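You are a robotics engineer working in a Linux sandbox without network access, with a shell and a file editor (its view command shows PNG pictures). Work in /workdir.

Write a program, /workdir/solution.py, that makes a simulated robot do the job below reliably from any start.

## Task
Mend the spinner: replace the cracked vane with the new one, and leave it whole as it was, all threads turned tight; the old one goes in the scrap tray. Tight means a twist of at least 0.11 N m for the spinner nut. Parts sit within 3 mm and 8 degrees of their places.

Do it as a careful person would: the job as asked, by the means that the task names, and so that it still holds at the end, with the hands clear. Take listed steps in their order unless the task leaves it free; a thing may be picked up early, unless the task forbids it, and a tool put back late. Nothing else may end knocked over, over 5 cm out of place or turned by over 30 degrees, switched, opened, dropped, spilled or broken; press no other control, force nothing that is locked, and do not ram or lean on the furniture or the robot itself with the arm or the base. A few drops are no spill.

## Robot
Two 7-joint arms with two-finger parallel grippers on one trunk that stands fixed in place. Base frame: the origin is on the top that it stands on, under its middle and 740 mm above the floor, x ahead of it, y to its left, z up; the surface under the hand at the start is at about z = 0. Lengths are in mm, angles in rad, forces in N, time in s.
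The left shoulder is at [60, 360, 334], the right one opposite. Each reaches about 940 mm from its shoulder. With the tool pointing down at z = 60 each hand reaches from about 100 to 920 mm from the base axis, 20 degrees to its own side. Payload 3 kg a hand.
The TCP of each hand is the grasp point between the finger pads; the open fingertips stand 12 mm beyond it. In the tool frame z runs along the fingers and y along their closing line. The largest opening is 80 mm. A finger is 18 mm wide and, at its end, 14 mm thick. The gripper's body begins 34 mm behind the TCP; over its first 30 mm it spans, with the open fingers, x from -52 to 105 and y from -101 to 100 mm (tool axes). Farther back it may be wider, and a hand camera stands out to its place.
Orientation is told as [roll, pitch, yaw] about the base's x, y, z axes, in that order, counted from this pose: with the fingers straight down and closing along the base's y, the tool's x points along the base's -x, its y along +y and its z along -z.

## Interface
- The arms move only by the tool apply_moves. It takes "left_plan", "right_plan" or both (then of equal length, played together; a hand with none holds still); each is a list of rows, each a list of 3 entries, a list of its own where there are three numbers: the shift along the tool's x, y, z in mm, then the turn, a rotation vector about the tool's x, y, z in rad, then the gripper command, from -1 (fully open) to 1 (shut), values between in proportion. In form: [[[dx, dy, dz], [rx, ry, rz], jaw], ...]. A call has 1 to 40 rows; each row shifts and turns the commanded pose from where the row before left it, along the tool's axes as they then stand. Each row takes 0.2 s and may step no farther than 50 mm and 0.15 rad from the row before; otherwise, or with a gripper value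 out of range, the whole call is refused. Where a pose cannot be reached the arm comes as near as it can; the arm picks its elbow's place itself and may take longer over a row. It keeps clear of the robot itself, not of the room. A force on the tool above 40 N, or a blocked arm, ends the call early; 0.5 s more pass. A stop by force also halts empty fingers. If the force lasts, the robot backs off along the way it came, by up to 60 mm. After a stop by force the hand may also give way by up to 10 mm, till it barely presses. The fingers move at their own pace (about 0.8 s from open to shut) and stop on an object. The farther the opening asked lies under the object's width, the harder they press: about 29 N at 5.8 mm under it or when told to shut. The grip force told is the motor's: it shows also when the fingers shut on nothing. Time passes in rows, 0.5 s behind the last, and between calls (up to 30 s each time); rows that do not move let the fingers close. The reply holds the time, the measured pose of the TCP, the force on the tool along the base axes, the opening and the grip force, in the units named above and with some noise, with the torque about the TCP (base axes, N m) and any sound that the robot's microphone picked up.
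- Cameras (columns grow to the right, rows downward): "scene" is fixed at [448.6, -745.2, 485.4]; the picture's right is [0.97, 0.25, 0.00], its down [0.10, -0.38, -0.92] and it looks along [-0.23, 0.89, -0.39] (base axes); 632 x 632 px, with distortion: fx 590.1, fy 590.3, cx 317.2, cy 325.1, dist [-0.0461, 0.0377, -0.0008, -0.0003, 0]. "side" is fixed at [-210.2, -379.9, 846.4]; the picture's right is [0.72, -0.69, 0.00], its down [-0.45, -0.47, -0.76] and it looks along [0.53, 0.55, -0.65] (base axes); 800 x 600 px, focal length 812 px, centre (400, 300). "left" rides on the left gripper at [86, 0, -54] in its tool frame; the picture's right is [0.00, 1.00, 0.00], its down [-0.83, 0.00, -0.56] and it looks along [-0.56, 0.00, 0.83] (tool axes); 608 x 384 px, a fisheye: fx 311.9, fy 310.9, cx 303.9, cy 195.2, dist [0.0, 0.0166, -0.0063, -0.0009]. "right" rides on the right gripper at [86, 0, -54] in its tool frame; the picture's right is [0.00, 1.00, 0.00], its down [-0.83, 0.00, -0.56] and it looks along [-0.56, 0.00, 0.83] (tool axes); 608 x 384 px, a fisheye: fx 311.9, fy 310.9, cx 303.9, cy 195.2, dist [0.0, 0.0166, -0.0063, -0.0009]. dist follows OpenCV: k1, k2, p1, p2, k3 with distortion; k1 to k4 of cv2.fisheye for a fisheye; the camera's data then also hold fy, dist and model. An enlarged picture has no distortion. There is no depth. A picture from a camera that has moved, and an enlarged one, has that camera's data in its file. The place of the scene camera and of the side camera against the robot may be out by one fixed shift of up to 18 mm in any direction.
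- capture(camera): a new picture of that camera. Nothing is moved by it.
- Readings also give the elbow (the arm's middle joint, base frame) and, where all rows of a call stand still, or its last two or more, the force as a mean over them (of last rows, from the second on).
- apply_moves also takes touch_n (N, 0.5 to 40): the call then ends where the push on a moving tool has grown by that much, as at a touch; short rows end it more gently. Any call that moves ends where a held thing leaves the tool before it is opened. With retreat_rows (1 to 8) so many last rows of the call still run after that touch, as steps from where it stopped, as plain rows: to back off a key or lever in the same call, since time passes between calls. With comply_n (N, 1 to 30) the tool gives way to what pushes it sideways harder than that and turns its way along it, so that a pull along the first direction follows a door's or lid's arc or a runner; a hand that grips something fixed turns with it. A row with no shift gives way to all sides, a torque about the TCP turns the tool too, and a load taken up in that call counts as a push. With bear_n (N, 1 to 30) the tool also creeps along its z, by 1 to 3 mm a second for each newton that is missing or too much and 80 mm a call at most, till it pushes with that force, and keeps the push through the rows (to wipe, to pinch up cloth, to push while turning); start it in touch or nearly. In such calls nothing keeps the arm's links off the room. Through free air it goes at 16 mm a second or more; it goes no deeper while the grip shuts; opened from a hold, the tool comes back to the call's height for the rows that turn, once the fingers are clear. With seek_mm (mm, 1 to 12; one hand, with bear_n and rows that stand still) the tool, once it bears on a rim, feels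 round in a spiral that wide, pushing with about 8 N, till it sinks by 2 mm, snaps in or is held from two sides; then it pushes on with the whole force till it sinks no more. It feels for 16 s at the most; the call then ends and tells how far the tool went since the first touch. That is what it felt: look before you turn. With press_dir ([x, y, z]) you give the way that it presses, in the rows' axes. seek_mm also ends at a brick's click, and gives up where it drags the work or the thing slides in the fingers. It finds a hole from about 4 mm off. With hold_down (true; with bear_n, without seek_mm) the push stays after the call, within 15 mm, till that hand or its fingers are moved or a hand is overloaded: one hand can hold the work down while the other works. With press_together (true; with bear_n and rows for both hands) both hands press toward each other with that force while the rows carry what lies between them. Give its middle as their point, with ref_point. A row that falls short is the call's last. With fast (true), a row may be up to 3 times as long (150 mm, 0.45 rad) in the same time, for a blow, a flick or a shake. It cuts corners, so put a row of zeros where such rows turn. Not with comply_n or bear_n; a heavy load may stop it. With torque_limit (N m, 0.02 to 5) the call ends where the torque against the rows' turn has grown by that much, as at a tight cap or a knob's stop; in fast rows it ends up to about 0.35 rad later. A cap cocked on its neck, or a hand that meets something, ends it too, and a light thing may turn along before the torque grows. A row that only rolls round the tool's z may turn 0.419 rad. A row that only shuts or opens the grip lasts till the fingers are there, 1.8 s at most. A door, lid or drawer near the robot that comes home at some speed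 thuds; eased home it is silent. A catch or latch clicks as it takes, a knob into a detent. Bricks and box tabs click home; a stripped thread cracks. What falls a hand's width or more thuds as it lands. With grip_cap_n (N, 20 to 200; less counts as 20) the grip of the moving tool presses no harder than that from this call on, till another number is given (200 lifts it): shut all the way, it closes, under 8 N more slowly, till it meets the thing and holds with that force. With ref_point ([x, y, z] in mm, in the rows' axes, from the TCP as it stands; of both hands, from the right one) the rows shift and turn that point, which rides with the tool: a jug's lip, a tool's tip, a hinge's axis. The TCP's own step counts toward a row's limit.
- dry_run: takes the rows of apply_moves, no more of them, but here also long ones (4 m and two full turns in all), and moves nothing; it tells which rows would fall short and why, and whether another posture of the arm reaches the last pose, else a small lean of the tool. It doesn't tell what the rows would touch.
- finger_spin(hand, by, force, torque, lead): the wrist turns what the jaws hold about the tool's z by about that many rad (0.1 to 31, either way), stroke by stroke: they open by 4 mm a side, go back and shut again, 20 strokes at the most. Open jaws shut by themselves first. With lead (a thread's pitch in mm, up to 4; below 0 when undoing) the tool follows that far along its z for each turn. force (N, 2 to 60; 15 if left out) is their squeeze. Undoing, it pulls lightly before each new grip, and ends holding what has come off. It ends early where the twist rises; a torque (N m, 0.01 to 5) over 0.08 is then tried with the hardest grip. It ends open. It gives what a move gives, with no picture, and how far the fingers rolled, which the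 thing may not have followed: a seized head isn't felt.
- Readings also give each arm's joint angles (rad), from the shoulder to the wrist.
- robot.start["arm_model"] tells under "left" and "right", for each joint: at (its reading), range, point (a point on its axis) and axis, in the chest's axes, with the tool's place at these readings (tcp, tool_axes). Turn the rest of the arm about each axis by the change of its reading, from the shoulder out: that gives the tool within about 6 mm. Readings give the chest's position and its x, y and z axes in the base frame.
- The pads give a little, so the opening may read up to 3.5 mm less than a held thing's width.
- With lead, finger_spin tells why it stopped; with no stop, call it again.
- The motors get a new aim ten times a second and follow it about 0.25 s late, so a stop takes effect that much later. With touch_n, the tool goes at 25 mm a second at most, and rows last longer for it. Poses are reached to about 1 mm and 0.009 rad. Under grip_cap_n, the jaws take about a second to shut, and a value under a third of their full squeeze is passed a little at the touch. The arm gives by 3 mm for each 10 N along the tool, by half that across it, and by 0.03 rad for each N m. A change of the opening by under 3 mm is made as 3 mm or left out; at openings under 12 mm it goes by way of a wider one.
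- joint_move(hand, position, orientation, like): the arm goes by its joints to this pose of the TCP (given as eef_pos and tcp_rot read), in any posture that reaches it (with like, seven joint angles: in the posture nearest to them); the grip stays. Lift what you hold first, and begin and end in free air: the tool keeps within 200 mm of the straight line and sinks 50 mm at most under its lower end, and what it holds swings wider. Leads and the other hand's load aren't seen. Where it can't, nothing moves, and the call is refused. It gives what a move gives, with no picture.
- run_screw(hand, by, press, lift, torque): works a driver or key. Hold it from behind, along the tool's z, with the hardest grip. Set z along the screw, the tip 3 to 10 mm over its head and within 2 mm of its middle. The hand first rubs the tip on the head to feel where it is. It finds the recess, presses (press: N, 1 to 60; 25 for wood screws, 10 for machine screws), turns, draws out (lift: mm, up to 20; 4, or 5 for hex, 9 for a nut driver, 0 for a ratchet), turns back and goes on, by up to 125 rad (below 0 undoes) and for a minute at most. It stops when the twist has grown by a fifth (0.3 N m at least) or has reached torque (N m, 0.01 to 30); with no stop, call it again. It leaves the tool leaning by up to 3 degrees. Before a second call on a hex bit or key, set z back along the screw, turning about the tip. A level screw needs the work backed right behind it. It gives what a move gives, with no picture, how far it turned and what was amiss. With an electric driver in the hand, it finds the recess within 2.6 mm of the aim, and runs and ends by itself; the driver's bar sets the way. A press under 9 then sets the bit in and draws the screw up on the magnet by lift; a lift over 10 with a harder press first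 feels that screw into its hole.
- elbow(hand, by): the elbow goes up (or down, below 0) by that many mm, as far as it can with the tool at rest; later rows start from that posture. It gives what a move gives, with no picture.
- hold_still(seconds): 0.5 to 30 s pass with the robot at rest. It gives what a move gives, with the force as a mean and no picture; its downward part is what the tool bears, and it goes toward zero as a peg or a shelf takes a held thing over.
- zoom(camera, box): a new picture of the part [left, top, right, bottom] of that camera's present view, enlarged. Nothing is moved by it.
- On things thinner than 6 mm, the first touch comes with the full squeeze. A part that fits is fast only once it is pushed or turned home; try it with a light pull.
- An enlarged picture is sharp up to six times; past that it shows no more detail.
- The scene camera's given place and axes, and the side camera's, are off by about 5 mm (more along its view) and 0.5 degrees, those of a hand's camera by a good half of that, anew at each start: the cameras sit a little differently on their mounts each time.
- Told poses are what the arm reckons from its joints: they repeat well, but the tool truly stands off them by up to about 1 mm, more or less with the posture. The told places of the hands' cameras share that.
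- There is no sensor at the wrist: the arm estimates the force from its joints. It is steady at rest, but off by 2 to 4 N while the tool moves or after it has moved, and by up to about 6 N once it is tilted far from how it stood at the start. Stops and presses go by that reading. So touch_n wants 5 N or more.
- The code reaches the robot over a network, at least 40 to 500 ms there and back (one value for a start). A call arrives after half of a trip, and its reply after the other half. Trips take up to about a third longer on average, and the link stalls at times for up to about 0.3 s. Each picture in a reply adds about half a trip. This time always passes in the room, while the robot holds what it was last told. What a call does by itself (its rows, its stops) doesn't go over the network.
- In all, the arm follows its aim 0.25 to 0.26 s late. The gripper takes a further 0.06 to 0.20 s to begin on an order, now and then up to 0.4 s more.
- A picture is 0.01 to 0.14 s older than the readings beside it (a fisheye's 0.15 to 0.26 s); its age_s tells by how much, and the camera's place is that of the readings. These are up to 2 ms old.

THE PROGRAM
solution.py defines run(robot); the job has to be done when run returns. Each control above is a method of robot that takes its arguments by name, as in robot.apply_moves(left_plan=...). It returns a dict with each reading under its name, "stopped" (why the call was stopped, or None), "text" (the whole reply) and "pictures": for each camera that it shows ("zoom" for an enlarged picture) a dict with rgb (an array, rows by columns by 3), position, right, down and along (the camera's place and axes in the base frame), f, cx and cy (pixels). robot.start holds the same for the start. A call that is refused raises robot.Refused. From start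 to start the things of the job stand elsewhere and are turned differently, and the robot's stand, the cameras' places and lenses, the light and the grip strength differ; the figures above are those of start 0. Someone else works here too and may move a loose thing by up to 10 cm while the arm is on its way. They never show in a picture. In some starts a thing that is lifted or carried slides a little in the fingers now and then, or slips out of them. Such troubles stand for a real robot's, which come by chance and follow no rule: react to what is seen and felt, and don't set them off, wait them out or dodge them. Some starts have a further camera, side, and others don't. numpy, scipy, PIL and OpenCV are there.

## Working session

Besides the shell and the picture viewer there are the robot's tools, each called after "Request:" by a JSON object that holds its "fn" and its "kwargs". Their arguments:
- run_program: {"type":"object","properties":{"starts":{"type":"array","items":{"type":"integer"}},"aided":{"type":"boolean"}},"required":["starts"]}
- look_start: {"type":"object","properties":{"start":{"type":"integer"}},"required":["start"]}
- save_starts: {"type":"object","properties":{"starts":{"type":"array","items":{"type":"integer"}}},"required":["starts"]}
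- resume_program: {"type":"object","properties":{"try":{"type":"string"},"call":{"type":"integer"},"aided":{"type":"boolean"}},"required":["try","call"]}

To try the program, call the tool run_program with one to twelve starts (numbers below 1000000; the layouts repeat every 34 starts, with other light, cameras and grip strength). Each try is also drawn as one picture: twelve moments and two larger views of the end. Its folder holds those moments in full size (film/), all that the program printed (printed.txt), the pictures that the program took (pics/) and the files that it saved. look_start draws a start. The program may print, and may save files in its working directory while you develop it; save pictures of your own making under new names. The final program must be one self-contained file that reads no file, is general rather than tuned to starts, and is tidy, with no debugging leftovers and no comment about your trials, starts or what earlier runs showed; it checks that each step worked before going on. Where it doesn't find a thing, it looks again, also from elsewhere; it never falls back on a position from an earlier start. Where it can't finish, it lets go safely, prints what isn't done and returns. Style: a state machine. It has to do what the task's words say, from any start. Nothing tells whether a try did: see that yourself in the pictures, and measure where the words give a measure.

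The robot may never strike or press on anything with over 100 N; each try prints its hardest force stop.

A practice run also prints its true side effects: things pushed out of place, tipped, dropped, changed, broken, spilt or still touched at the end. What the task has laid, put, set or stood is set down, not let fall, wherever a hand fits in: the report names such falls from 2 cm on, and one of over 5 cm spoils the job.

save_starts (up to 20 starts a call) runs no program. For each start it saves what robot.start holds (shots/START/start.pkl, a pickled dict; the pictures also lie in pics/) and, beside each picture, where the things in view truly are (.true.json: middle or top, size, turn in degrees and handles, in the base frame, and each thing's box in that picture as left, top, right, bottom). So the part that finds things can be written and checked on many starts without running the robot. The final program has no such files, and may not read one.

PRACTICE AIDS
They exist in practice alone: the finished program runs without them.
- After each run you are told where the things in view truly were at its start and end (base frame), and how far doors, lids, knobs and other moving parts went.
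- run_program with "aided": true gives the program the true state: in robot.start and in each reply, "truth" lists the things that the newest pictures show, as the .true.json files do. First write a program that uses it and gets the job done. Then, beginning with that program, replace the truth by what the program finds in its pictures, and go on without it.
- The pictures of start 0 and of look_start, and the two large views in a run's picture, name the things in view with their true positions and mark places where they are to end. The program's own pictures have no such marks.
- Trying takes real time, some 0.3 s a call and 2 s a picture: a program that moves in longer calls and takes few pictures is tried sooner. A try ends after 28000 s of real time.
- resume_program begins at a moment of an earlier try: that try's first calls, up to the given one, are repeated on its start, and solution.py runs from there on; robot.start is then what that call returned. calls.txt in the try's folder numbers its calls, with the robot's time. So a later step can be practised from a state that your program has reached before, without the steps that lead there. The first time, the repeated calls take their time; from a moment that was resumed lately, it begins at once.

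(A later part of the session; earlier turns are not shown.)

```bash
cd /workdir && cat src/f_job.py | head -420
```

```text
# ---------------------------------------------------------------- the job

class Job:
    """The state machine: each state does one step, checks it and returns the next state."""

    MOST_STEPS, MOST_TROUBLES = 300, 20

    def __init__(self, robot):
        self.robot, self.scene = robot, Scene()
        self.left, self.right = self.hands = Hand(robot, "left"), Hand(robot, "right")
        self.hand, self.part, self.option = self.left, self.scene.nut, None
        self.checked = False

    def run(self):
        state, troubles = self.calibrate, 0
        for _ in range(self.MOST_STEPS):
            try:
                state = state()
            except (Trouble, self.robot.Refused) as trouble:
                print(f"{state.__name__}: {trouble}")
                troubles += 1
                state = self.recover if troubles < self.MOST_TROUBLES else None
            if state is None:
                break
        self.finish()

    # -- getting to know the bench

    def calibrate(self):
        for hand in self.hands:
            if not hand.calibrated:
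                hand.calibrate()
            if not hand.calibrated:
                hand.play(hand.rows_gripping(80))
                hand.rest()
                hand.calibrate()
        return self.survey

    def survey(self):
        scene = self.scene
        self.use(self.right)
        for tilt, things in ((0, [scene.leaflet]), (15, [scene.leaflet]), (34, [scene.board, scene.foot, scene.tray])):
            self.hand.travel(np.r_[BENCH_MIDDLE[:2], 400, 0, rad(tilt)])
            view = self.hand.look()
            for thing in things:
                scene.seek(thing, view, BENCH_MIDDLE, 400)
        scene.new.pose = scene.board.pose
        return self.choose

    def search(self):
        """Look for what is missing: from here, from round its last place, then all over the bench."""
        scene, thing = self.scene, self.scene.missing()
        places = [thing.place] * 4 + BENCH_TILES * 2
        thing.looks += 1
        if thing.looks > len(places):
            print(f"The {thing.name} is nowhere to be seen.")
            return None
        place = scene.on_ground(places[thing.looks - 1])
        if thing.looks > 1:
            hands = [self.hand] if self.hand.part else self.hands
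            if not self.plan([option for hand in hands for option in hand.lookouts(place)]):
                return self.search
            self.hand.shunned.append(self.option.stance)
            self.hand.travel(self.option.stance)
        view = self.hand.look()
        if not isinstance(thing, Part):
            scene.seek(thing, view, place, 170)
            return self.choose
        for middle in thing.candidates(scene.masked(view, thing), place, 170):
            middle += (middle - view.eye) * (scene.ground(middle) - place[2]) / (middle - view.eye)[2]
            if thing.score < 0.45:
                scene.identify(thing, self.hand.look(middle, thing.zoom), thing.rests(scene.on_ground(middle)))
        return self.choose

    def choose(self):
        if self.scene.missing():
            return self.search
        if self.hand.part:
            return self.deliver
        if not self.scene.next_part():
            return None if self.checked else self.check
        self.checked = False
        self.part = self.scene.next_part()
        return self.read if self.part.tumbled else self.approach

    # -- picking up

    def read(self):
        """Look at a vane that has fallen from the side, where its figures tell which way up it is."""
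        part = self.part
        part.tumbled = False
        if self.plan([Option(hand, hold, [frame(60 * UP) @ pose], cost)
                      for pose, hold, _, cost in part.holds(rad([0, 15])) for hand in self.hands]):
            self.hand.travel(self.option.stance)
            self.look_at(part)
        return self.choose

    def approach(self):
        """Choose how to take the part, or else one that lies in the way; hover by it and see that it is there."""
        scene, wanted = self.scene, self.part
        on_rod = wanted in scene.stack
        for self.part in [wanted] + scene.neighbours(wanted, wanted.middle(), 0 if on_rod else 130):
            if self.plan(self.pickups(self.part)):
                break
        else:
            wanted.score, wanted.settled = 0.0, wanted.settled or not on_rod
            raise Trouble(f"no hand can get at the {wanted.name}")
        hand, part, stance = self.hand, self.part, self.option.stance
        hand.hold, hand.width, part.pose = self.option.hold, self.option.width, self.option.pose
        hand.let_go()
        if on_rod:
            return self.grasp if self.sight_spinner(stance) else self.choose
        hand.travel(at_height(stance, stance[2] + 50))
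        return self.grasp if self.look_at(part) < 6 else self.choose

    def grasp(self):
        scene, hand, part = self.scene, self.hand, self.part
        on_rod = part in scene.stack
        stance = hand.stance_for(part.pose, hand.hold)
        hand.settle(at_height(stance, hand.stance[2]))
        hand.move(hand.rows_to(stance, 12), touch_n=12)
        if not on_rod:
            if self.look_at(part, [spun(part.pose, np.arange(-6, 7, 3) if part.bladed else [0])]) > 6:
                raise Trouble(f"the {part.name} is not between the fingers")
            hand.settle(hand.stance_for(part.pose, hand.hold))
        hand.play(hand.rows_gripping(0))
        if not hand.feels():
            if on_rod and not part.settled:
                scene.lose(part, part.place)
            raise Trouble(f"the fingers did not close on the {part.name}")
        if on_rod and part is scene.nut and part.place[2] < NUT_FREE:
            return self.unscrew
        scene.take(part)
        hand.part, part.looks = part, 0
        return self.lift

    def unscrew(self):
        scene, hand, nut = self.scene, self.hand, self.scene.nut
        nut.settled = False
        hand.play(hand.rows_turning(0.24, LEAD, 0.03))
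        self.wind(2 * np.pi * (NUT_FREE - nut.place[2]) / LEAD + 9)
        nut.pose[2, 3] = hand.height_of(nut)
        if nut.place[2] < NUT_FREE - 2.5:
            raise Trouble("the nut is still on the thread")
        scene.take(nut)
        hand.part = nut
        return self.lift

    def lift(self):
        hand = self.hand
        place = hand.load[:3, 3]
        rise = (TIP_HEIGHT + 14 if self.scene.over_rod(place) else 45) - place[2]
        if rise > 1:
            hand.move(hand.rows_to(at_height(hand.stance, hand.stance[2] + rise), 12), touch_n=15)
        return self.choose

    # -- putting down

    def deliver(self):
        """Choose where the load goes: to its goal if its turn has come and the hold allows it."""
        scene, hand, part = self.scene, self.hand, self.part
        if part is not scene.next_part():
            return self.park
        if part is scene.cracked:
            return self.scrap if self.plan(self.restings([(scene.on_ground(scene.tray.place), 0)])) else self.park
        options = [Option(hand, hand.hold, [goal]) for goal in scene.goals(part)]
        return self.fit if part.suits_rod(hand.hold) and self.plan(options) else self.park

    def park(self):
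        """Choose a free spot for the load."""
        if not self.plan(self.restings(self.scene.free_spots(self.part)[:120])):
            raise Trouble(f"there is no room to put the {self.part.name} down")
        return self.set_down

    def scrap(self):
        """Hover over the tray and see that it is still there."""
        scene, hand, tray = self.scene, self.hand, self.scene.tray
        hand.travel(at_height(self.option.stance, SAFE_HEIGHT))
        expected, tray.score = tray.place, 0.0
        scene.seek(tray, hand.look(), expected, 120)
        if not tray.score or norm(tray.place - expected) > 12:
            return self.choose
        self.option.pose, tray.looks = frame(tray.place - expected) @ self.option.pose, 0
        return self.set_down

    def set_down(self):
        """Hover with the load, see that it has not swung in the fingers, and lower it."""
        scene, hand, part, pose = self.scene, self.hand, self.part, self.option.pose
        hand.travel(hand.stance_for(frame(35 * UP) @ pose, hand.hold))
        hand.inspect(part)
        if Rotation.from_matrix((inv(hand.hold) @ self.option.hold)[:3, :3]).magnitude() > rad(8):
            return self.choose
        pose = part.rested(hand.load, np.r_[part.middle(hand.load)[:2], part.lowest(pose)])
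        if not hand.lower(pose, 8, 10):
            raise Trouble(f"the {part.name} met something on its way down")
        hand.let_go()
        scene.put_down(part, pose)
        hand.rise(hand.stance[2] + 50)
        self.look_at(part)
        return self.choose

    def fit(self):
        """Thread the load onto the rod and lower it to its seat."""
        scene, hand, part = self.scene, self.hand, self.part
        if not self.sight_spinner(self.option.stance):
            return self.choose
        if not (hand.inspect(part) and part.suits_rod(hand.hold)):
            return self.park
        seat = min(scene.goals(part), key=lambda goal: abs(wrap(yaw_of(goal) - yaw_of(self.option.pose))))
        above = hand.stance_for(frame((TIP_HEIGHT + 5 - seat[2, 3]) * UP) @ seat, hand.hold)
        hand.move(hand.rows_to(at_height(above, hand.stance[2]), 15))
        hand.settle(above)
        if not hand.lower(seat, *((4, 9) if part is scene.nut else (12, 12))):
            raise Trouble(f"the {part.name} did not slide down the rod")
        hand.let_go()
        scene.put_on_rod(part, settled=part in (scene.spacer, scene.washer))
        if part is scene.nut:
            return self.screw
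        hand.rise(255)
        return self.verify if part.bladed else self.choose

    def verify(self):
        """See that the vane just let go of is on the rod and lies in line with those below it."""
        scene, hand, vane = self.scene, self.hand, self.part
        hand.travel(hand.viewpoint(hand.stance, scene.foot.place))
        skew = scene.skew(vane, hand.look())
        if skew is None:
            scene.lose(vane, vane.place)
        else:
            vane.pose, vane.settled = scene.seat(vane) @ turned(skew * UP), abs(skew) < rad(3.5)
        return self.choose

    # -- the nut

    def screw(self):
        """Take the nut afresh, upright and centred, and run it down the thread."""
        hand, nut = self.hand, self.scene.nut
        hand.settle(np.r_[nut.place + FINGER_ROOM * UP, hand.yaw, 0])
        hand.play(hand.rows_gripping(0))
        self.wind(2 * np.pi * (NUT_SEAT - nut.place[2]) / LEAD)
        return self.tighten

    def tighten(self):
        hand, nut = self.hand, self.scene.nut
        for _ in range(5):
            hand.play(hand.rows_gripping(35) + hand.rows_turning(hand.mid_yaw(nut.place) + 1.2 - hand.yaw))
            hand.adopt(self.robot.finger_spin(hand=hand.name, by=2.5, lead=LEAD, force=20, torque=0.2))
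            if "torque asked for" in hand.reply["text"] and any(self.resists() for _ in range(8)):
                break
        else:
            raise Trouble("the nut does not get tight")
        nut.pose[2, 3] = hand.height_of(nut)
        if nut.place[2] > NUT_SEAT + 2.5:
            raise Trouble("the nut binds before it is home")
        nut.settled = True
        hand.rise(255)
        return self.choose

    def check(self):
        """Look the finished work over: the vanes in line, and the cracked one still in the tray."""
        scene, self.checked = self.scene, True
        self.use(self.right)
        hand, rod = self.hand, scene.foot.place
        yaw = hand.mid_yaw(rod) + wrap(yaw_of(scene.foot.pose) + np.pi / 2 - hand.mid_yaw(rod), np.pi)
        hand.travel(np.r_[rod[:2], 255, yaw, 0])
        view = hand.look()
        red = scene.skew(scene.red, view)
        for vane in (scene.new, scene.green):
            skew = scene.skew(vane, view)
            if red is not None and skew is not None:
                vane.pose, vane.settled = scene.seat(vane) @ turned(skew * UP), abs(skew - red) < rad(6)
        hand.travel(np.r_[scene.tray.place[:2], SAFE_HEIGHT, 0, rad(20)])
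        self.look_at(scene.cracked)
        return self.choose

    # -- mishaps and the end

    def recover(self):
        """Find out what the hand still holds, and get it clear."""
        scene, hand, part = self.scene, self.hand, self.part
        if self.option and (not hand.part or hand.feels()):
            hand.shunned.append(self.option.stance)
        if hand.part and hand.feels():
            return self.lift
        threaded = hand.part and scene.over_rod(hand.load[:3, 3], 60) and part.seat > scene.stack[-1].seat
        if threaded:
            scene.put_on_rod(part, settled=False)
        elif hand.part:
            scene.lose(part, hand.load[:3, 3])
        hand.let_go()
        hand.rise(255 if scene.over_rod(hand.stance[:3]) else 100)
        if threaded and part.bladed:
            return self.verify
        return self.choose if scene.foot.score or scene.foot.looks else self.calibrate

    def finish(self):
        """Put down what is still held, take the hands away and tell what is left undone."""
        for step in (self.lift, lambda: self.park()(), self.unload, self.hand.rest):
            try:
                if self.hand.part or step == self.hand.rest:
                    step()
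            except (Trouble, self.robot.Refused) as trouble:
                print(f"finish: {trouble}")
        undone = self.scene.undone()
        print("Not done: " + "; ".join(undone) if undone else "The spinner is mended.")

    def unload(self):
        """Lower the load right here till it bears on something, and let go."""
        hand = self.hand
        hand.part = None
        hand.play(hand.rows_to(at_height(hand.stance, FINGER_ROOM), 12), touch_n=8)
        hand.let_go()

    # -- helpers

    def use(self, hand):
        """Work with that hand from now on, with the other one out of the way."""
        if hand is not self.hand or hand.twisted:
            self.hand.rest()
        self.hand = hand

    def pickups(self, part):
        """The options for taking a part."""
        tilts = [part.tilt] if part in self.scene.stack else rad([-25, -12, 0, 15, 30, 45, 60])
        goals = [[goal] for goal in self.scene.goals(part)]
        return [Option(hand, hold, [pose, *goal], cost, width)
                for pose, hold, width, cost in part.holds(tilts) for hand in self.hands
                for goal in (goals if part.bladed and part.suits_rod(hold) else [[]])]

    def restings(self, spots):
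        """The options for setting the load down on one of these spots, as upright and as low as the bench allows."""
        hand, part, options = self.hand, self.part, []
        body = gripper(hand.width + PLAY) + HAND_BODY
        tilts = {np.clip(upright_tilt(hand.hold), rad(low), rad(high)) for low, high in TILT_RANGES}
        if min(lean(hand.hold, tilt) for tilt in tilts) > 0.1:
            tilts |= {0.0, hand.tilt}
        for tilt in sorted(tilts):
            pose = part.rested(tool_pose([0, 0, 0, 0, tilt]) @ hand.hold, 0 * UP)
            if carry(pose @ inv(hand.hold), body.skin)[:, 2].min() > 0.5:
                extra = 15 * lean(hand.hold, tilt) + 0.3 * max(0, part.middle(pose)[2] - part.height / 2)
                options += [Option(hand, hand.hold, [frame(spot) @ turn @ pose], cost + extra)
                            for turn in turns(0 * UP, UP, np.arange(0, 360, 20)) for spot, cost in spots]
        return options

    def room(self, option, stance, obstacles):
        """The least gap between the obstacles and the arm with its load, in one of that option's stances."""
        hand, tool = option.hand, tool_pose(stance)
        body = (gripper(option.width + PLAY) + HAND_BODY).at(tool)
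        if hand.part:
            body += hand.part.shape.at(frame(UP) @ tool @ hand.hold)
        if (body.skin[:, 2] < self.scene.ground(body.skin)).any():
            return 0.0
        return min(body.gap(TRUNK), (body + hand.forearm(stance)).gap(obstacles))

    def plan(self, options):
        """Settle on the cheapest option that leaves the arm room and is within reach; tells if there is one."""
        scene, self.option, failed = self.scene, None, []
        obstacles = [scene.obstacles(self.part, at_rod) for at_rod in (False, True)]
        queue = sorted((option.cost, i, False) for i, option in enumerate(options) if option.cost < np.inf)[:1500]
        while queue and len(failed) < 40:
            cost, i, has_room = heapq.heappop(queue)
            option = options[i]
            if not has_room:
                gap = min(self.room(option, stance, obstacles[int(scene.over_rod(pose[:3, 3]))])
                          for pose, stance in zip(option.poses, option.stances))
                if gap > 2:
                    heapq.heappush(queue, (cost + 5 * max(0, 1 - gap / 35) ** 2, i, True))
            elif not any(option.hand is other.hand and alike(option.stance, other.stance, 60) for other in failed):
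                self.use(option.hand)
                if option.hand.reaches(option.stances):
                    self.option = option
                    return True
                failed.append(option)
        return False

    def look_at(self, part, groups=None):
        """Book how a loose part lies, as seen from close by; tells how far that is from how it was booked."""
        scene, booked, part.score = self.scene, part.pose, 0.0
        scene.identify(part, self.hand.look(part.middle(), part.zoom), groups or part.rests(scene.on_ground(part.middle())))
        return norm(carry(part.pose, part.shape.skin) - carry(booked, part.shape.skin), axis=1).max() if part.score else np.inf

    def sight_spinner(self, stance):
        """Hover by the rod and book its exact place; tells whether it was about where it was expected."""
        scene, hand, foot = self.scene, self.hand, self.scene.foot
        expected = foot.place
        hand.travel(hand.viewpoint(stance, expected))
        if not scene.align_spinner(hand.look()):
            foot.score = 0.0
            raise Trouble("the spinner is not to be seen from here")
        scene.find_tip(hand.look(foot.place + TIP_HEIGHT * UP, 30), from_above=stance[4] >= rad(20))
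        foot.looks = 0
        return norm(foot.place - expected) < 8

    def wind(self, angle):
        """Turn the gripped nut by that angle in long strokes of the wrist; above 0 undoes it."""
        hand, nut, way = self.hand, self.scene.nut, np.sign(angle)
        middle = hand.mid_yaw(nut.place)
        while abs(angle) > 0.1:
            rows = []
            if way * (hand.yaw - middle) > 2:
                rows = hand.rows_gripping(35) + hand.rows_turning(middle - 2.5 * way - hand.yaw) + hand.rows_gripping(0)
            stroke = way * min(abs(angle), 2.5 - way * (hand.yaw - middle))
            stopped = hand.play(rows + hand.rows_turning(stroke, LEAD))
            if stopped or not hand.feels():
                raise Trouble(stopped or "the fingers lost the nut")
            angle -= stroke
            nut.pose[2, 3] = np.clip(nut.place[2] + LEAD * stroke / (2 * np.pi), NUT_SEAT, NUT_FREE)

    def resists(self):
        """Turn the nut on a little; tells whether it took a twist well above what counts as tight."""
        hand = self.hand
        hand.play(hand.rows_gripping(0))
        before = hand.read("moment")[2]
        hand.play(hand.rows_turning(-0.04) + [hand.row()] * 2)
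        held = hand.read("moment")[2]
        hand.play(hand.rows_gripping(35))
        return held - hand.read("moment")[2] > 0.16 or held - before > 0.33
```

```bash
cd /workdir && cat src/c_view.py src/d_scene.py
```

```text
# ---------------------------------------------------------------- pictures

def camera_pose(pic):
    return frame(pic["position"], np.transpose([pic["right"], pic["down"], pic["along"]]))


class View:
    """A fisheye or an enlarged picture, with a mask of the pixels that may show what is looked for."""

    def __init__(self, pic):
        self.pic, self.eye = pic, pic["position"]
        self.log = np.log(pic["rgb"].astype(np.float32) + 12)
        self.clear = np.ones(self.log.shape[:2], np.float32)

    def pixels(self, points):
        pic, rays = self.pic, points - self.eye
        x, y, z = rays @ pic["right"], rays @ pic["down"], rays @ pic["along"]
        if pic.get("model") == "fisheye":
            r = np.hypot(x, y) + 1e-9
            angle = np.minimum(np.arctan2(r, z), 1.6)
            scale = angle * np.polyval([*pic["dist"][::-1], 1.0], angle ** 2) / r
        else:
            scale = 1 / np.maximum(z, 1e-3)
        return np.stack([pic["cx"] + pic["f"] * x * scale, pic["cy"] + pic.get("fy", pic["f"]) * y * scale], -1)

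    def scale(self, points):
        """Pixels for each millimetre there."""
        return self.pic["f"] / np.median(norm(points - self.eye, axis=-1))

    @staticmethod
    def sample(image, pixels):
        pixels = pixels.astype(np.float32)
        return cv2.remap(image, pixels[..., 0], pixels[..., 1], cv2.INTER_LINEAR)

    def silhouette(self, shape, pose):
        mask = np.zeros(self.clear.shape, np.uint8)
        for solid in shape.solids:
            points = carry(pose @ solid.pose, solid.skin)
            points = points[(points - self.eye) @ self.pic["along"] > 0.1 * norm(points - self.eye, axis=1)]
            if len(points):
                cv2.fillConvexPoly(mask, cv2.convexHull(np.int32(8 * self.pixels(points))), 1, shift=3)
        return mask

    def hide(self, shape, pose=np.eye(4)):
        self.clear[self.silhouette(shape, pose) > 0] = 0

    def overhead(self, centre, size, grain):
        """The picture as it falls on the level plane through `centre`, `grain` mm to a pixel."""
        steps = grain * np.arange(-size, size + 1)
        xs, ys = np.meshgrid(steps, -steps)
        pixels = self.pixels(centre + np.dstack([xs, ys, 0 * xs]))
        smooth = cv2.GaussianBlur(self.pic["rgb"], (0, 0), max(0.3, 0.4 * grain * self.scale(centre)))
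        x, y, z = (self.eye - centre) / grain
        top = View(dict(rgb=self.sample(smooth, pixels), position=self.eye, f=z, cx=size + x, cy=size - y,
                        right=heading(0), down=heading(-np.pi / 2), along=-UP))
        top.clear = np.float32(self.sample(self.clear, pixels) > 0.99)
        return top

    def evidence(self, hue, window):
        """From 1 where a pixel stands out from its surroundings by that hue to -1 where it does not."""
        level = self.log @ np.float32(hue)
        level -= np.median(level[self.clear > 0]) if self.clear.any() else 0
        coded = np.uint8(np.clip(128 + 40 * level * self.clear, 0, 255))
        around = (cv2.medianBlur(coded, min(window | 1, 255)).astype(np.float32) - 128) / 40
        return np.where(self.clear > 0, np.clip(2 * (level - around) - 1, -1, 1), np.float32(-0.7))

    def search(self, shape, hue, poses, span, grain, count=1):
        """Shift poses, which stand at one place, by up to `span` to where silhouette and colour fit best.

        Gives the best few as pairs of a score (up to 1) and a pose."""
        skin = carry(poses[0], shape.skin)
        middle = (skin.min(0) + skin.max(0)) / 2
        extent = norm(skin - middle, axis=1).max()
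        reach, play = int(1.6 * extent / grain) + 4, int(span / grain)
        top = self.overhead(middle, reach + play, grain)
        evidence = top.evidence(hue, 4 * reach)
        margin = cv2.getStructuringElement(cv2.MORPH_ELLIPSE, (2 * int(max(0.15 * extent, 4) / grain) + 3,) * 2)
        scores, window = [], slice(play, play + 2 * reach + 1)
        for pose in poses:
            inside = top.silhouette(shape, pose)[window, window]
            around = cv2.dilate(inside, margin) - inside
            template = np.float32(inside / max(inside.sum(), 1) - around / max(around.sum(), 1)) / 2
            scores.append(cv2.matchTemplate(evidence, template, cv2.TM_CCORR))
        best, which, found = np.max(scores, 0), np.argmax(scores, 0), []
        for _ in range(count):
            row, column = np.unravel_index(best.argmax(), best.shape)
            shift = grain * np.array([column - play, play - row, 0])
            found.append((best[row, column], frame(shift) @ poses[which[row, column]]))
            cv2.circle(best, (int(column), int(row)), max(reach // 2, int(20 / grain)), -1, -1)
        return found

    def outline(self, shape, pose):
        """The edges of a shape that this picture can show, and the directions across them in it."""
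        points, tangents = shape.outline(carry(inv(pose), self.eye))
        pixels = self.pixels(carry(pose, points))
        along = self.pixels(carry(pose, points + 0.1 * tangents)) - pixels
        shown = self.sample(self.clear, pixels[None])[0] > 0.99
        return points[shown], (along[:, ::-1] * [1, -1] / (norm(along, axis=1)[:, None] + 1e-9))[shown]

    def jumps(self, pixels, normals, blur):
        """How much the colour changes across these pixels."""
        image = cv2.GaussianBlur(self.log, (0, 0), blur)
        ahead, behind = self.sample(image, pixels + blur * normals), self.sample(image, pixels - blur * normals)
        return np.sqrt(((ahead - behind) ** 2).mean(-1)) * (np.minimum(ahead, behind).min(-1) > 2.4)

    def try_moves(self, shape, pose, moves, grain, faint=0.1):
        """Find which of the moves, about `grain` apart, lays the outline best on edges; gives a score and the pose."""
        local, normals = self.outline(shape, pose)
        if len(local) < 10:
            return 0.0, pose
        points = carry(pose, local)
        pixels = self.pixels(points @ moves[:, :3, :3].transpose(0, 2, 1) + moves[:, None, :3, 3])
        jumps = self.jumps(pixels, normals, max(0.7, 0.5 * grain * self.scale(points)))
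        scores = (jumps / (jumps + faint)).mean(1)
        return scores.max(), moves[scores.argmax()] @ pose

    def best_of(self, shape, pose, moves, grain, faint=0.1):
        return self.try_moves(shape, pose, np.array(moves), grain, faint)[1]

    def refine(self, shape, pose, slack, reaches=(1.0, 0.7, 0.5, 0.4, 0.3, 0.25), faint=0.1):
        """Draw a pose on till its outline lies on edges, which are sought within ever shorter reaches.

        `slack` tells how far it is expected to shift and to turn, along and about its own axes.
        Gives the pose and the share of its outline that lies on an edge."""
        slack, moved, offsets = np.array(slack, float), np.zeros(6), np.linspace(-1.5, 1.5, 31)
        for reach in reaches:
            local, normals = self.outline(shape, pose)
            if len(local) < 10:
                return pose, 0.0
            pixels = self.pixels(carry(pose, local))
            width = max(reach * self.scale(carry(pose, local)), 1.0)
            jumps = self.jumps(pixels + width * offsets[:, None, None] * normals, normals, max(0.7, width / 4))
            peaks = (jumps >= np.roll(jumps, 1, 0)) & (jumps >= np.roll(jumps, -1, 0)) & (jumps > faint / 3)
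            votes = peaks * jumps / (jumps + faint) * np.exp(-offsets[:, None] ** 2)
            misses, weights = width * offsets[votes.argmax(0)], votes.max(0) ** 2
            nudged = [carry(pose @ turned(way[3:], way[:3]), local) for way in np.diag(0.01 * slack)]
            slopes = ((self.pixels(np.array(nudged)) - pixels) * normals).sum(-1) / 0.01
            weighted = slopes * weights / (0.7 * width) ** 2
            step = np.linalg.solve(weighted @ slopes.T + np.eye(6), weighted @ misses - moved)
            moved += step
            pose = pose @ turned(slack[3:] * step[3:], slack[:3] * step[:3])
        return pose, np.mean(weights > 0.1)


# ---------------------------------------------------------------- the things on the bench

BENCH_MIDDLE = np.array([330.0, 40.0, 0.0])
BENCH_TILES = [np.array([x, y, 0.0]) for y in (40, 340, -260, -520) for x in (240, 480)]


class Thing:
    """Something to be found by its shape and hue; it may be turned by `sweep` degrees either way."""

    def __init__(self, name, shape, hue, least=0.2, grain=2, sweep=0, mark=None):
        self.name, self.shape, self.hue, self.mark = name, shape, hue, mark or shape
        self.least, self.grain, self.sweep = least, grain, sweep
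        self.faintest = 0.0  # the colour score that it is granted in any case
        self.pose = frame(BENCH_MIDDLE)
        self.score = 0.0  # how well it was seen, 0 while it is missing
        self.looks = 0  # how many looks have been spent on finding it

    @property
    def place(self):
        return self.pose[:3, 3]

    def angles(self, sweep, step):
        return np.arange(-sweep, sweep + 0.1, step) if self.sweep else [0]

    def rating(self, pose, colour, share):
        """The score of a sighting, 0 if too poor; less is asked of one that bears out the booked place."""
        expected = colour > 0.15 and norm(pose[:3, 3] - self.place) < 12
        score = share * max(colour, self.faintest)
        return score if score > self.least * (0.6 if expected else 1) else 0.0

    def match(self, view, centre, span):
        """The best pose for it within `span` of the centre, and its score."""
        poses = spun(frame(centre, self.pose[:3, :3]), self.angles(self.sweep, 6))
        found = [view.search(self.mark, self.hue, spun(pose, self.angles(6, 1.5)), 20, self.grain / 2)[0]
                 for _, pose in view.search(self.mark, self.hue, poses, span, self.grain, 3)]
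        colour, pose = max(found, key=lambda pair: pair[0])
        slack = (5, 5, 0, 0, 0, 0.05 if self.sweep else 0)
        pose, share = view.refine(self.shape, pose, slack, self.grain * np.array([2, 1.25, 1, 0.75]))
        return pose, self.rating(pose, colour, share)


class Part(Thing):
    """A part that goes on the rod at the height `seat`; the hand leans by `tilt` there to stay clear of the rod."""

    def __init__(self, name, shape, hue, seat, tilt, figure=None):
        super().__init__(name, shape, hue)
        self.seat, self.tilt, self.figure = seat, rad(tilt), figure
        self.bladed, self.reversible = shape is VANE, shape is not NUT and not figure
        self.hub = shape.solids[0]
        self.width, self.height = 2 * self.hub.radius, self.hub.top
        self.faintest = 0.35 * (hue in (BLACK, WHITE))  # in shade or on the foot these hardly stand out
        self.zoom = 85 if self.bladed else 30
        self.pose = frame(BENCH_MIDDLE + seat * UP)
        self.settled = True  # false after a fall, and while it is in doubt whether it sits right (the nut: tight)
        self.tumbled = False  # true while it is in doubt which way up it stands

    # -- poses

    def middle(self, pose=None):
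        return carry(self.pose if pose is None else pose, self.height / 2 * UP)

    def lowest(self, pose):
        return carry(pose, self.shape.skin)[:, 2].min()

    def rested(self, pose, place):
        """The pose shifted so that the part lies on that place."""
        return frame(place - (*self.middle(pose)[:2], self.lowest(pose))) @ pose

    def rests(self, place):
        """All the poses in which it can lie on that place, in groups that differ in their heading only."""
        for lean, slope in RESTS[self.shape]:
            pose = self.rested(turned((0, rad(slope), 0)) @ turned((rad(lean), 0, 0)), place)
            yaws = np.arange(0, 180, 4) if self.bladed else np.arange(0, 360, 15) if lean % 180 else [0]
            yield [turn @ pose for turn in turns(place, UP, yaws)]

    # -- seeing

    def candidates(self, view, centre, span):
        """The places within `span` of the centre where, by its colour, its middle may be."""
        poses = [pose for group in list(self.rests(centre))[:1 + self.bladed] for pose in group[::3]]
        return [self.middle(pose) for score, pose in view.search(self.shape, self.hue, poses, span, 2, 5) if score > 0.15]

    def locate(self, view, groups):
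        """Its exact pose, within some 10 mm of one in these groups, and its score."""
        if self.bladed:
            guesses = [view.search(VANE, self.hue, group, 25, 1)[0] for group in groups]
            slack, reaches = (4, 4, 4, 0.2, 0.1, 0.1), (5, 4, 3, 3, 2, 2, 1.5, 1, 0.7, 0.5, 0.4)
        else:
            moves = shifts((9, 9, 0), 0.7)
            guesses = [view.try_moves(self.shape, pose, moves, 0.7) for group in groups for pose in group]
            slack, reaches = (1.5, 1.5, 1.5, 0.08, 0.08, 0), (1.5, 1.2, 1, 0.7, 0.5, 0.4, 0.3)
        guesses.sort(key=lambda guess: -guess[0])
        fits = [view.refine(self.shape, pose, slack, reaches) for _, pose in guesses[:4]]
        pose, share = max(fits, key=lambda fit: fit[1])
        colour, _ = view.search(self.shape, self.hue, [pose], 1, 1)[0]
        pose = self.oriented(view, pose)
        return pose, self.rating(pose, colour, share)

    def oriented(self, view, pose):
        """Of the poses that show the same outline, the one that fits its figures or else its booked pose."""
        if self.shape is not NUT and self.reading(view, pose) + 0.01 * pose[:3, 2] @ self.pose[:3, 2] < 0:
            pose = upended(pose, self.height)
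        spin = yaw_of(inv(pose) @ self.pose)
        return pose @ turned(UP * (np.pi * round(spin / np.pi) if self.bladed else spin))

    def reading(self, view, pose):
        """Above 0 if the figures on its paddles read upright in that pose, below 0 if upside down, else 0."""
        if not self.figure:
            return 0.0
        line = np.int32(8 * (np.array(self.figure) * (4, -4) + (19, 26)))
        glyph = np.float32(cv2.polylines(np.zeros((53, 39), np.uint8), [line], False, 255, 8, cv2.LINE_AA, 3))
        face = np.sign(carry(inv(pose), view.eye)[1])
        across, down = np.meshgrid(*[np.arange(-8, 8.1, 0.25)] * 2)
        verdict = 0.0
        for side in SIDES:
            points = np.dstack([52 * side - face * across, 0 * across + 1.6 * face, 20 - down])
            patch = view.sample(view.log, view.pixels(carry(pose, points))).sum(-1)
            fits = [cv2.matchTemplate(patch, way, cv2.TM_CCOEFF_NORMED).max() for way in (glyph, cv2.flip(glyph, -1))]
            verdict += (fits[0] - fits[1]) * (max(fits) > 0.7)
        return verdict

    # -- holding

    def suits_rod(self, hold):
        return lean(hold, self.tilt) < rad(7 if self.tilt else 16)

    def pinches(self, pose):
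        """The ways to close the fingers on it: each a point of its own, the tool's yaw, the width and a cost."""
        rise, bearing = pose[2, 2], np.arctan2(pose[1, 2], pose[0, 2])
        waist = (self.hub.bottom + self.height) / 2
        yaws = [(bearing, 0), (bearing + np.pi, 0)]
        if abs(rise) > 0.99 and self.bladed:
            skews = rad(np.arange(-50, 51, 10)) if rise > 0 else [0]
            yaws = [(yaw_of(pose) + side * np.pi / 2 + skew, (skew / 0.7) ** 2) for side in SIDES for skew in skews]
        elif abs(rise) > 0.99:
            yaws = [(yaw, 0) for yaw in rad(np.arange(0, 360, 10))]
        ends = [(self.height, 0)] * int(rise > -0.5) + [(0, 24)] * int(rise < 0.5) if self.bladed else [(waist, 0)]
        found = [(z * UP, yaw, self.width, cost + extra) for z, extra in ends for yaw, cost in yaws]
        if abs(rise) < 0.25:
            paddles = [x for x in (-52, 52) if self.bladed and carry(pose, (x, 0, 20))[2] > self.lowest(pose) + 6]
            spans = [(0, self.height)] + [(x, 38) for x in paddles]
            found += [((x, 0, self.height / 2), bearing + side * np.pi / 2, width, abs(x) / 10)
                      for x, width in spans for side in SIDES]
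        return found

    def holds(self, tilts):
        """The ways to take it: each the part's pose, a hold, the width between the fingers and a cost.

        A hold costs more if the part has to be taken again, and more still if it cannot be stood up with it."""
        poses = [self.pose, upended(self.pose, self.height)]
        for pose in [pose for pose in poses if pose[2, 2] > -0.5] if self.reversible else poses[:1]:
            for point, yaw, width, cost in self.pinches(pose):
                x, y, z = carry(pose, point)
                for tilt in tilts:
                    sin, cos = np.sin(tilt), np.cos(tilt)
                    height = max(z - 2 + 4.2 * abs(sin), self.lowest(pose) + FINGER_ROOM * cos + 9.9 * abs(sin))
                    hold = inv(tool_pose([*(x, y, height) + 2.8 * sin * heading(yaw), yaw, tilt])) @ pose
                    best = np.clip(upright_tilt(hold), rad(-30), rad(70 if self.bladed else 50))
                    yield pose, hold, width, cost + 6 * (not self.suits_rod(hold)) + 15 * lean(hold, best)


class Scene:
    """What is known about the things and how far the job has come."""

    def __init__(self):
        self.leaflet = Thing("leaflet", LEAFLET, PAPER, 0.09, grain=4, sweep=18, mark=LEAFLET_HEM)
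        self.board = Thing("vane board", BOARD, WOOD, 0.2, grain=4, sweep=90)
        self.tray = Thing("scrap tray", TRAY, SHADE, 0.15, grain=3, sweep=90)
        self.foot = Thing("spinner", FOOT, BLACK, 0.15, grain=4)
        self.red = Part("red vane", VANE, RED, 42, 45)
        self.cracked = Part("cracked vane", VANE, BLUE, 96, 45)
        self.new = Part("new vane", VANE, BLUE, 96, 45, THREE)
        self.spacer = Part("spacer", SPACER, WHITE, 136, 45)
        self.green = Part("green vane", VANE, GREEN, 150, 45, FIVE)
        self.washer = Part("washer", WASHER, BLACK, 190, 0)
        self.nut = Part("nut", NUT, BRASS, NUT_SEAT, 0)
        self.order = [self.red, self.new, self.spacer, self.green, self.washer, self.nut]
        self.stack = [self.cracked if part is self.new else part for part in self.order]
        self.loose = [self.new]

    # -- progress

    def missing(self):
        return next((thing for thing in (self.foot, self.board, self.tray, *self.loose) if not thing.score), None)

    def scrapped(self):
        vane = self.cracked
        return vane in self.loose and vane.settled and vane.score and self.in_tray(carry(vane.pose, VANE.skin)).all()

    def next_part(self):
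        """The part to be moved next, or None if all are where they belong."""
        if any(part is not wanted or not part.settled for part, wanted in zip(self.stack, self.order)):
            return self.stack[-1]
        if not self.scrapped():
            return self.cracked
        return self.order[len(self.stack)] if len(self.stack) < len(self.order) else None

    def undone(self):
        tasks = [] if self.scrapped() else ["the cracked vane is not in the scrap tray"]
        return tasks + [f"the {part.name} is not {'screwed tight' if part is self.nut else 'in its place'}"
                        for part in self.order if part not in self.stack or not part.settled]

    def take(self, part):
        """Book that a part is neither on the rod nor on the bench."""
        self.stack = [other for other in self.stack if other is not part]
        self.loose = [other for other in self.loose if other is not part]

    def put_on_rod(self, part, settled):
        self.take(part)
        part.pose, part.settled, part.tumbled = self.seat(part), settled, False
        self.stack.append(part)

    def put_down(self, part, pose):
        self.take(part)
        part.pose, part.settled = pose, True
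        self.loose.append(part)

    def lose(self, part, place):
        """Book that a part has fallen from somewhere above that place."""
        self.put_down(part, frame(self.on_ground(place)))
        part.score, part.settled, part.tumbled = 0.0, False, bool(part.figure)

    # -- places

    def over_rod(self, place, within=20):
        return norm((place - self.foot.place)[:2]) < within and place[2] > 35

    def seat(self, part):
        """The pose in which a part comes to rest when it is let go on the rod."""
        return self.foot.pose @ frame(UP * (NUT_FREE if part is self.nut else part.seat))

    def place_spinner(self, pose):
        pose = turned(yaw_of(pose) * UP, pose[:3, 3] * (1, 1, 0))
        for part in self.stack:
            part.pose = pose @ inv(self.foot.pose) @ part.pose
        self.foot.pose = pose

    def ground(self, points):
        """The height of what lies under these points: the bench, the board, the tray's floor or the foot."""
        low = points * (1, 1, 0) + UP
        decks = BOARD.at(self.board.pose), TRAY_FLOOR.at(self.tray.pose), FOOT.at(self.foot.pose)
        return np.max([deck.skin[:, 2].max() * (deck.distance(low) < 0) for deck in decks], 0)

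    def on_ground(self, place):
        return np.r_[place[:2], self.ground(place)]

    def in_tray(self, points):
        return (np.abs(carry(inv(self.tray.pose), points)[..., :2]) < (96, 76)).all(-1)

    def neighbours(self, part, place, within):
        """The other loose parts that lie so near to that place, the nearest first."""
        gaps = {other: norm(other.middle() - place) for other in self.loose if other is not part and other.score}
        return sorted((other for other in gaps if gaps[other] < within), key=gaps.get)

    def goals(self, part):
        """The poses in which a part may end."""
        if part is self.cracked:
            return spun(frame(4 * UP) @ self.tray.pose, (-40, 0, 40, 140, 180, 220))
        return spun(self.seat(part), (0, 180) if part.bladed else np.arange(0, 360, 10))

    def furniture(self):
        return WALLS + LEAFLET_STAND.at(self.leaflet.pose) if self.leaflet.score else WALLS

    def obstacles(self, part, at_rod=False):
        shape = self.furniture() + PEGS.at(self.board.pose) + TRAY.at(self.tray.pose)
        if not at_rod:
            shape += MAST.at(self.foot.pose)
        return sum((other.shape.at(other.pose) for other in self.loose if other is not part and other.score), shape)

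    def free_spots(self, part):
        """Level places with room round them, off the ways along which the other parts are carried; each with a cost."""
        spots = lattice((175, 400, 0), 25) + (375, 75, 0)
        spots[:, 2] = self.ground(spots)
        level = np.ptp(self.ground(spots[:, None] + lattice((25, 25, 0), 25)), axis=1) == 0
        room, open_air = [(shape + TRUNK).distance(spots + 15 * UP) for shape in (self.obstacles(part), self.furniture())]
        ways = (spots - self.foot.place)[:, :2]
        lengths = norm(ways, axis=1)
        costs = (6 * np.maximum(0, 1 - room / 100) ** 2 + 10 * np.maximum(0, 1 - open_air / 150) ** 2
                 + 30 * np.maximum(0, 1 - lengths / 170) ** 2 + lengths / 80)
        for other in (self.tray, *self.neighbours(part, self.foot.place, np.inf)):
            way = (other.place - self.foot.place)[:2]
            apart = np.arccos(np.clip(ways @ way / (lengths * norm(way) + 1), -1, 1))
            costs += 1.5 * np.maximum(0, 1 - apart / 0.45)
        free = level & (room > 30) & ~self.in_tray(spots)
        return [(spots[i], costs[i]) for i in np.argsort(costs) if free[i]]

    # -- seeing

    def masked(self, view, thing):
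        """The view without what could be mistaken for that thing."""
        view = copy.copy(view)
        view.clear = view.clear.copy()
        view.hide(TRUNK)
        others = [self.leaflet, *self.loose] + [self.foot] * (thing is self.tray)
        for other in others:
            if other.score and other is not thing:
                view.hide(other.shape, other.pose)
        if self.foot.score and thing is not self.foot:
            for other in self.stack:
                view.hide(other.shape, other.pose)
        return view

    def seek(self, thing, view, centre, span):
        """Look for a large thing within `span` of the centre, and book it if it shows better than before."""
        pose, score = thing.match(self.masked(view, thing), centre * (1, 1, 0), span)
        if score > thing.score and thing is self.foot:
            self.place_spinner(pose)
            self.align_spinner(view)
        elif score > thing.score:
            thing.pose = pose
        thing.score = max(score, thing.score)

    def identify(self, part, view, groups):
        """Look for a loose part near the poses in these groups, and book it if it shows better than before."""
        pose, score = part.locate(self.masked(view, part), groups)
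        middle, axis = part.middle(pose), pose[:3, 2]
        if score <= part.score or any(other.hue == part.hue for other in self.neighbours(part, middle, 25)):
            return
        if abs(axis[2]) > 0.95:
            pose = turned(np.cross(axis, np.sign(axis[2]) * UP), middle) @ frame(-middle) @ pose
        ray, rise = middle - view.eye, self.ground(middle) - part.lowest(pose)
        if abs(rise) < 5 or not part.bladed:
            pose = frame(ray * rise / ray[2]) @ pose
        part.pose, part.score = pose, score

    def align_spinner(self, view):
        """Book the spinner's place and heading; tells whether it was seen near its booked place."""
        parts = [part for part in self.stack if part.settled]
        vane = [part for part in parts if part.bladed][-1]
        _, pose = view.search(VANE, vane.hue, spun(self.seat(vane), np.arange(-90, 90, 2)), 10, 1)[0]
        shape = sum((part.shape.at(frame(part.seat * UP)) for part in parts), FOOT)
        pose = view.best_of(shape, frame(self.foot.place, pose[:3, :3]), shifts((10, 10, 0), 0.75), 0.75)
        pose, share = view.refine(shape, pose, (2, 2, 0, 0, 0, 0.03), (1.4, 1, 0.7, 0.5))
        if share > 0.48:
            self.place_spinner(pose)
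        return share > 0.48

    def skew(self, vane, view):
        """By how much a vane on the rod is seen to be turned from the spinner's heading; None if it is not there."""
        seat = self.seat(vane)
        colour, pose = view.search(VANE, vane.hue, spun(seat, np.arange(-90, 90, 2)), 4, 0.5)[0]
        pose, share = view.refine(VANE, pose, (1, 1, 0, 0, 0, 0.03))
        return wrap(yaw_of(pose) - yaw_of(seat), np.pi) if colour > 0.2 and share > 0.3 else None

    def find_tip(self, view, from_above):
        """Book the rod's place more exactly from its tip, if that shows well."""
        pose, top = self.foot.pose, self.stack[-1]
        if from_above:
            pose = view.best_of(TIP_FACE, pose, shifts((3.5, 3.5, 0), 0.25), 0.25, 0.4)
            pose, share = view.refine(TIP_FACE, pose, (1, 1, 0, 0, 0, 0), (0.3, 0.25, 0.2), 0.3)
        else:
            shape = TIP + Shape(top.hub).at(frame(top.place[2] * UP))
            pose = view.best_of(shape, pose, shifts((5, 5, 0), 0.3), 0.3)
            pose, share = view.refine(shape, pose, (1, 1, 0, 0, 0, 0), (0.5, 0.4, 0.3, 0.25))
            if top is not self.nut:
                pose = view.best_of(TIP, pose, shifts((1.2, 1.2, 0), 0.15), 0.2)
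                pose, _ = view.refine(TIP, pose, (1, 1, 0, 0, 0, 0), (0.3, 0.25, 0.2))
        if share > 0.4 and norm(pose[:3, 3] - self.foot.place) < 3:
            self.place_spinner(pose)
```

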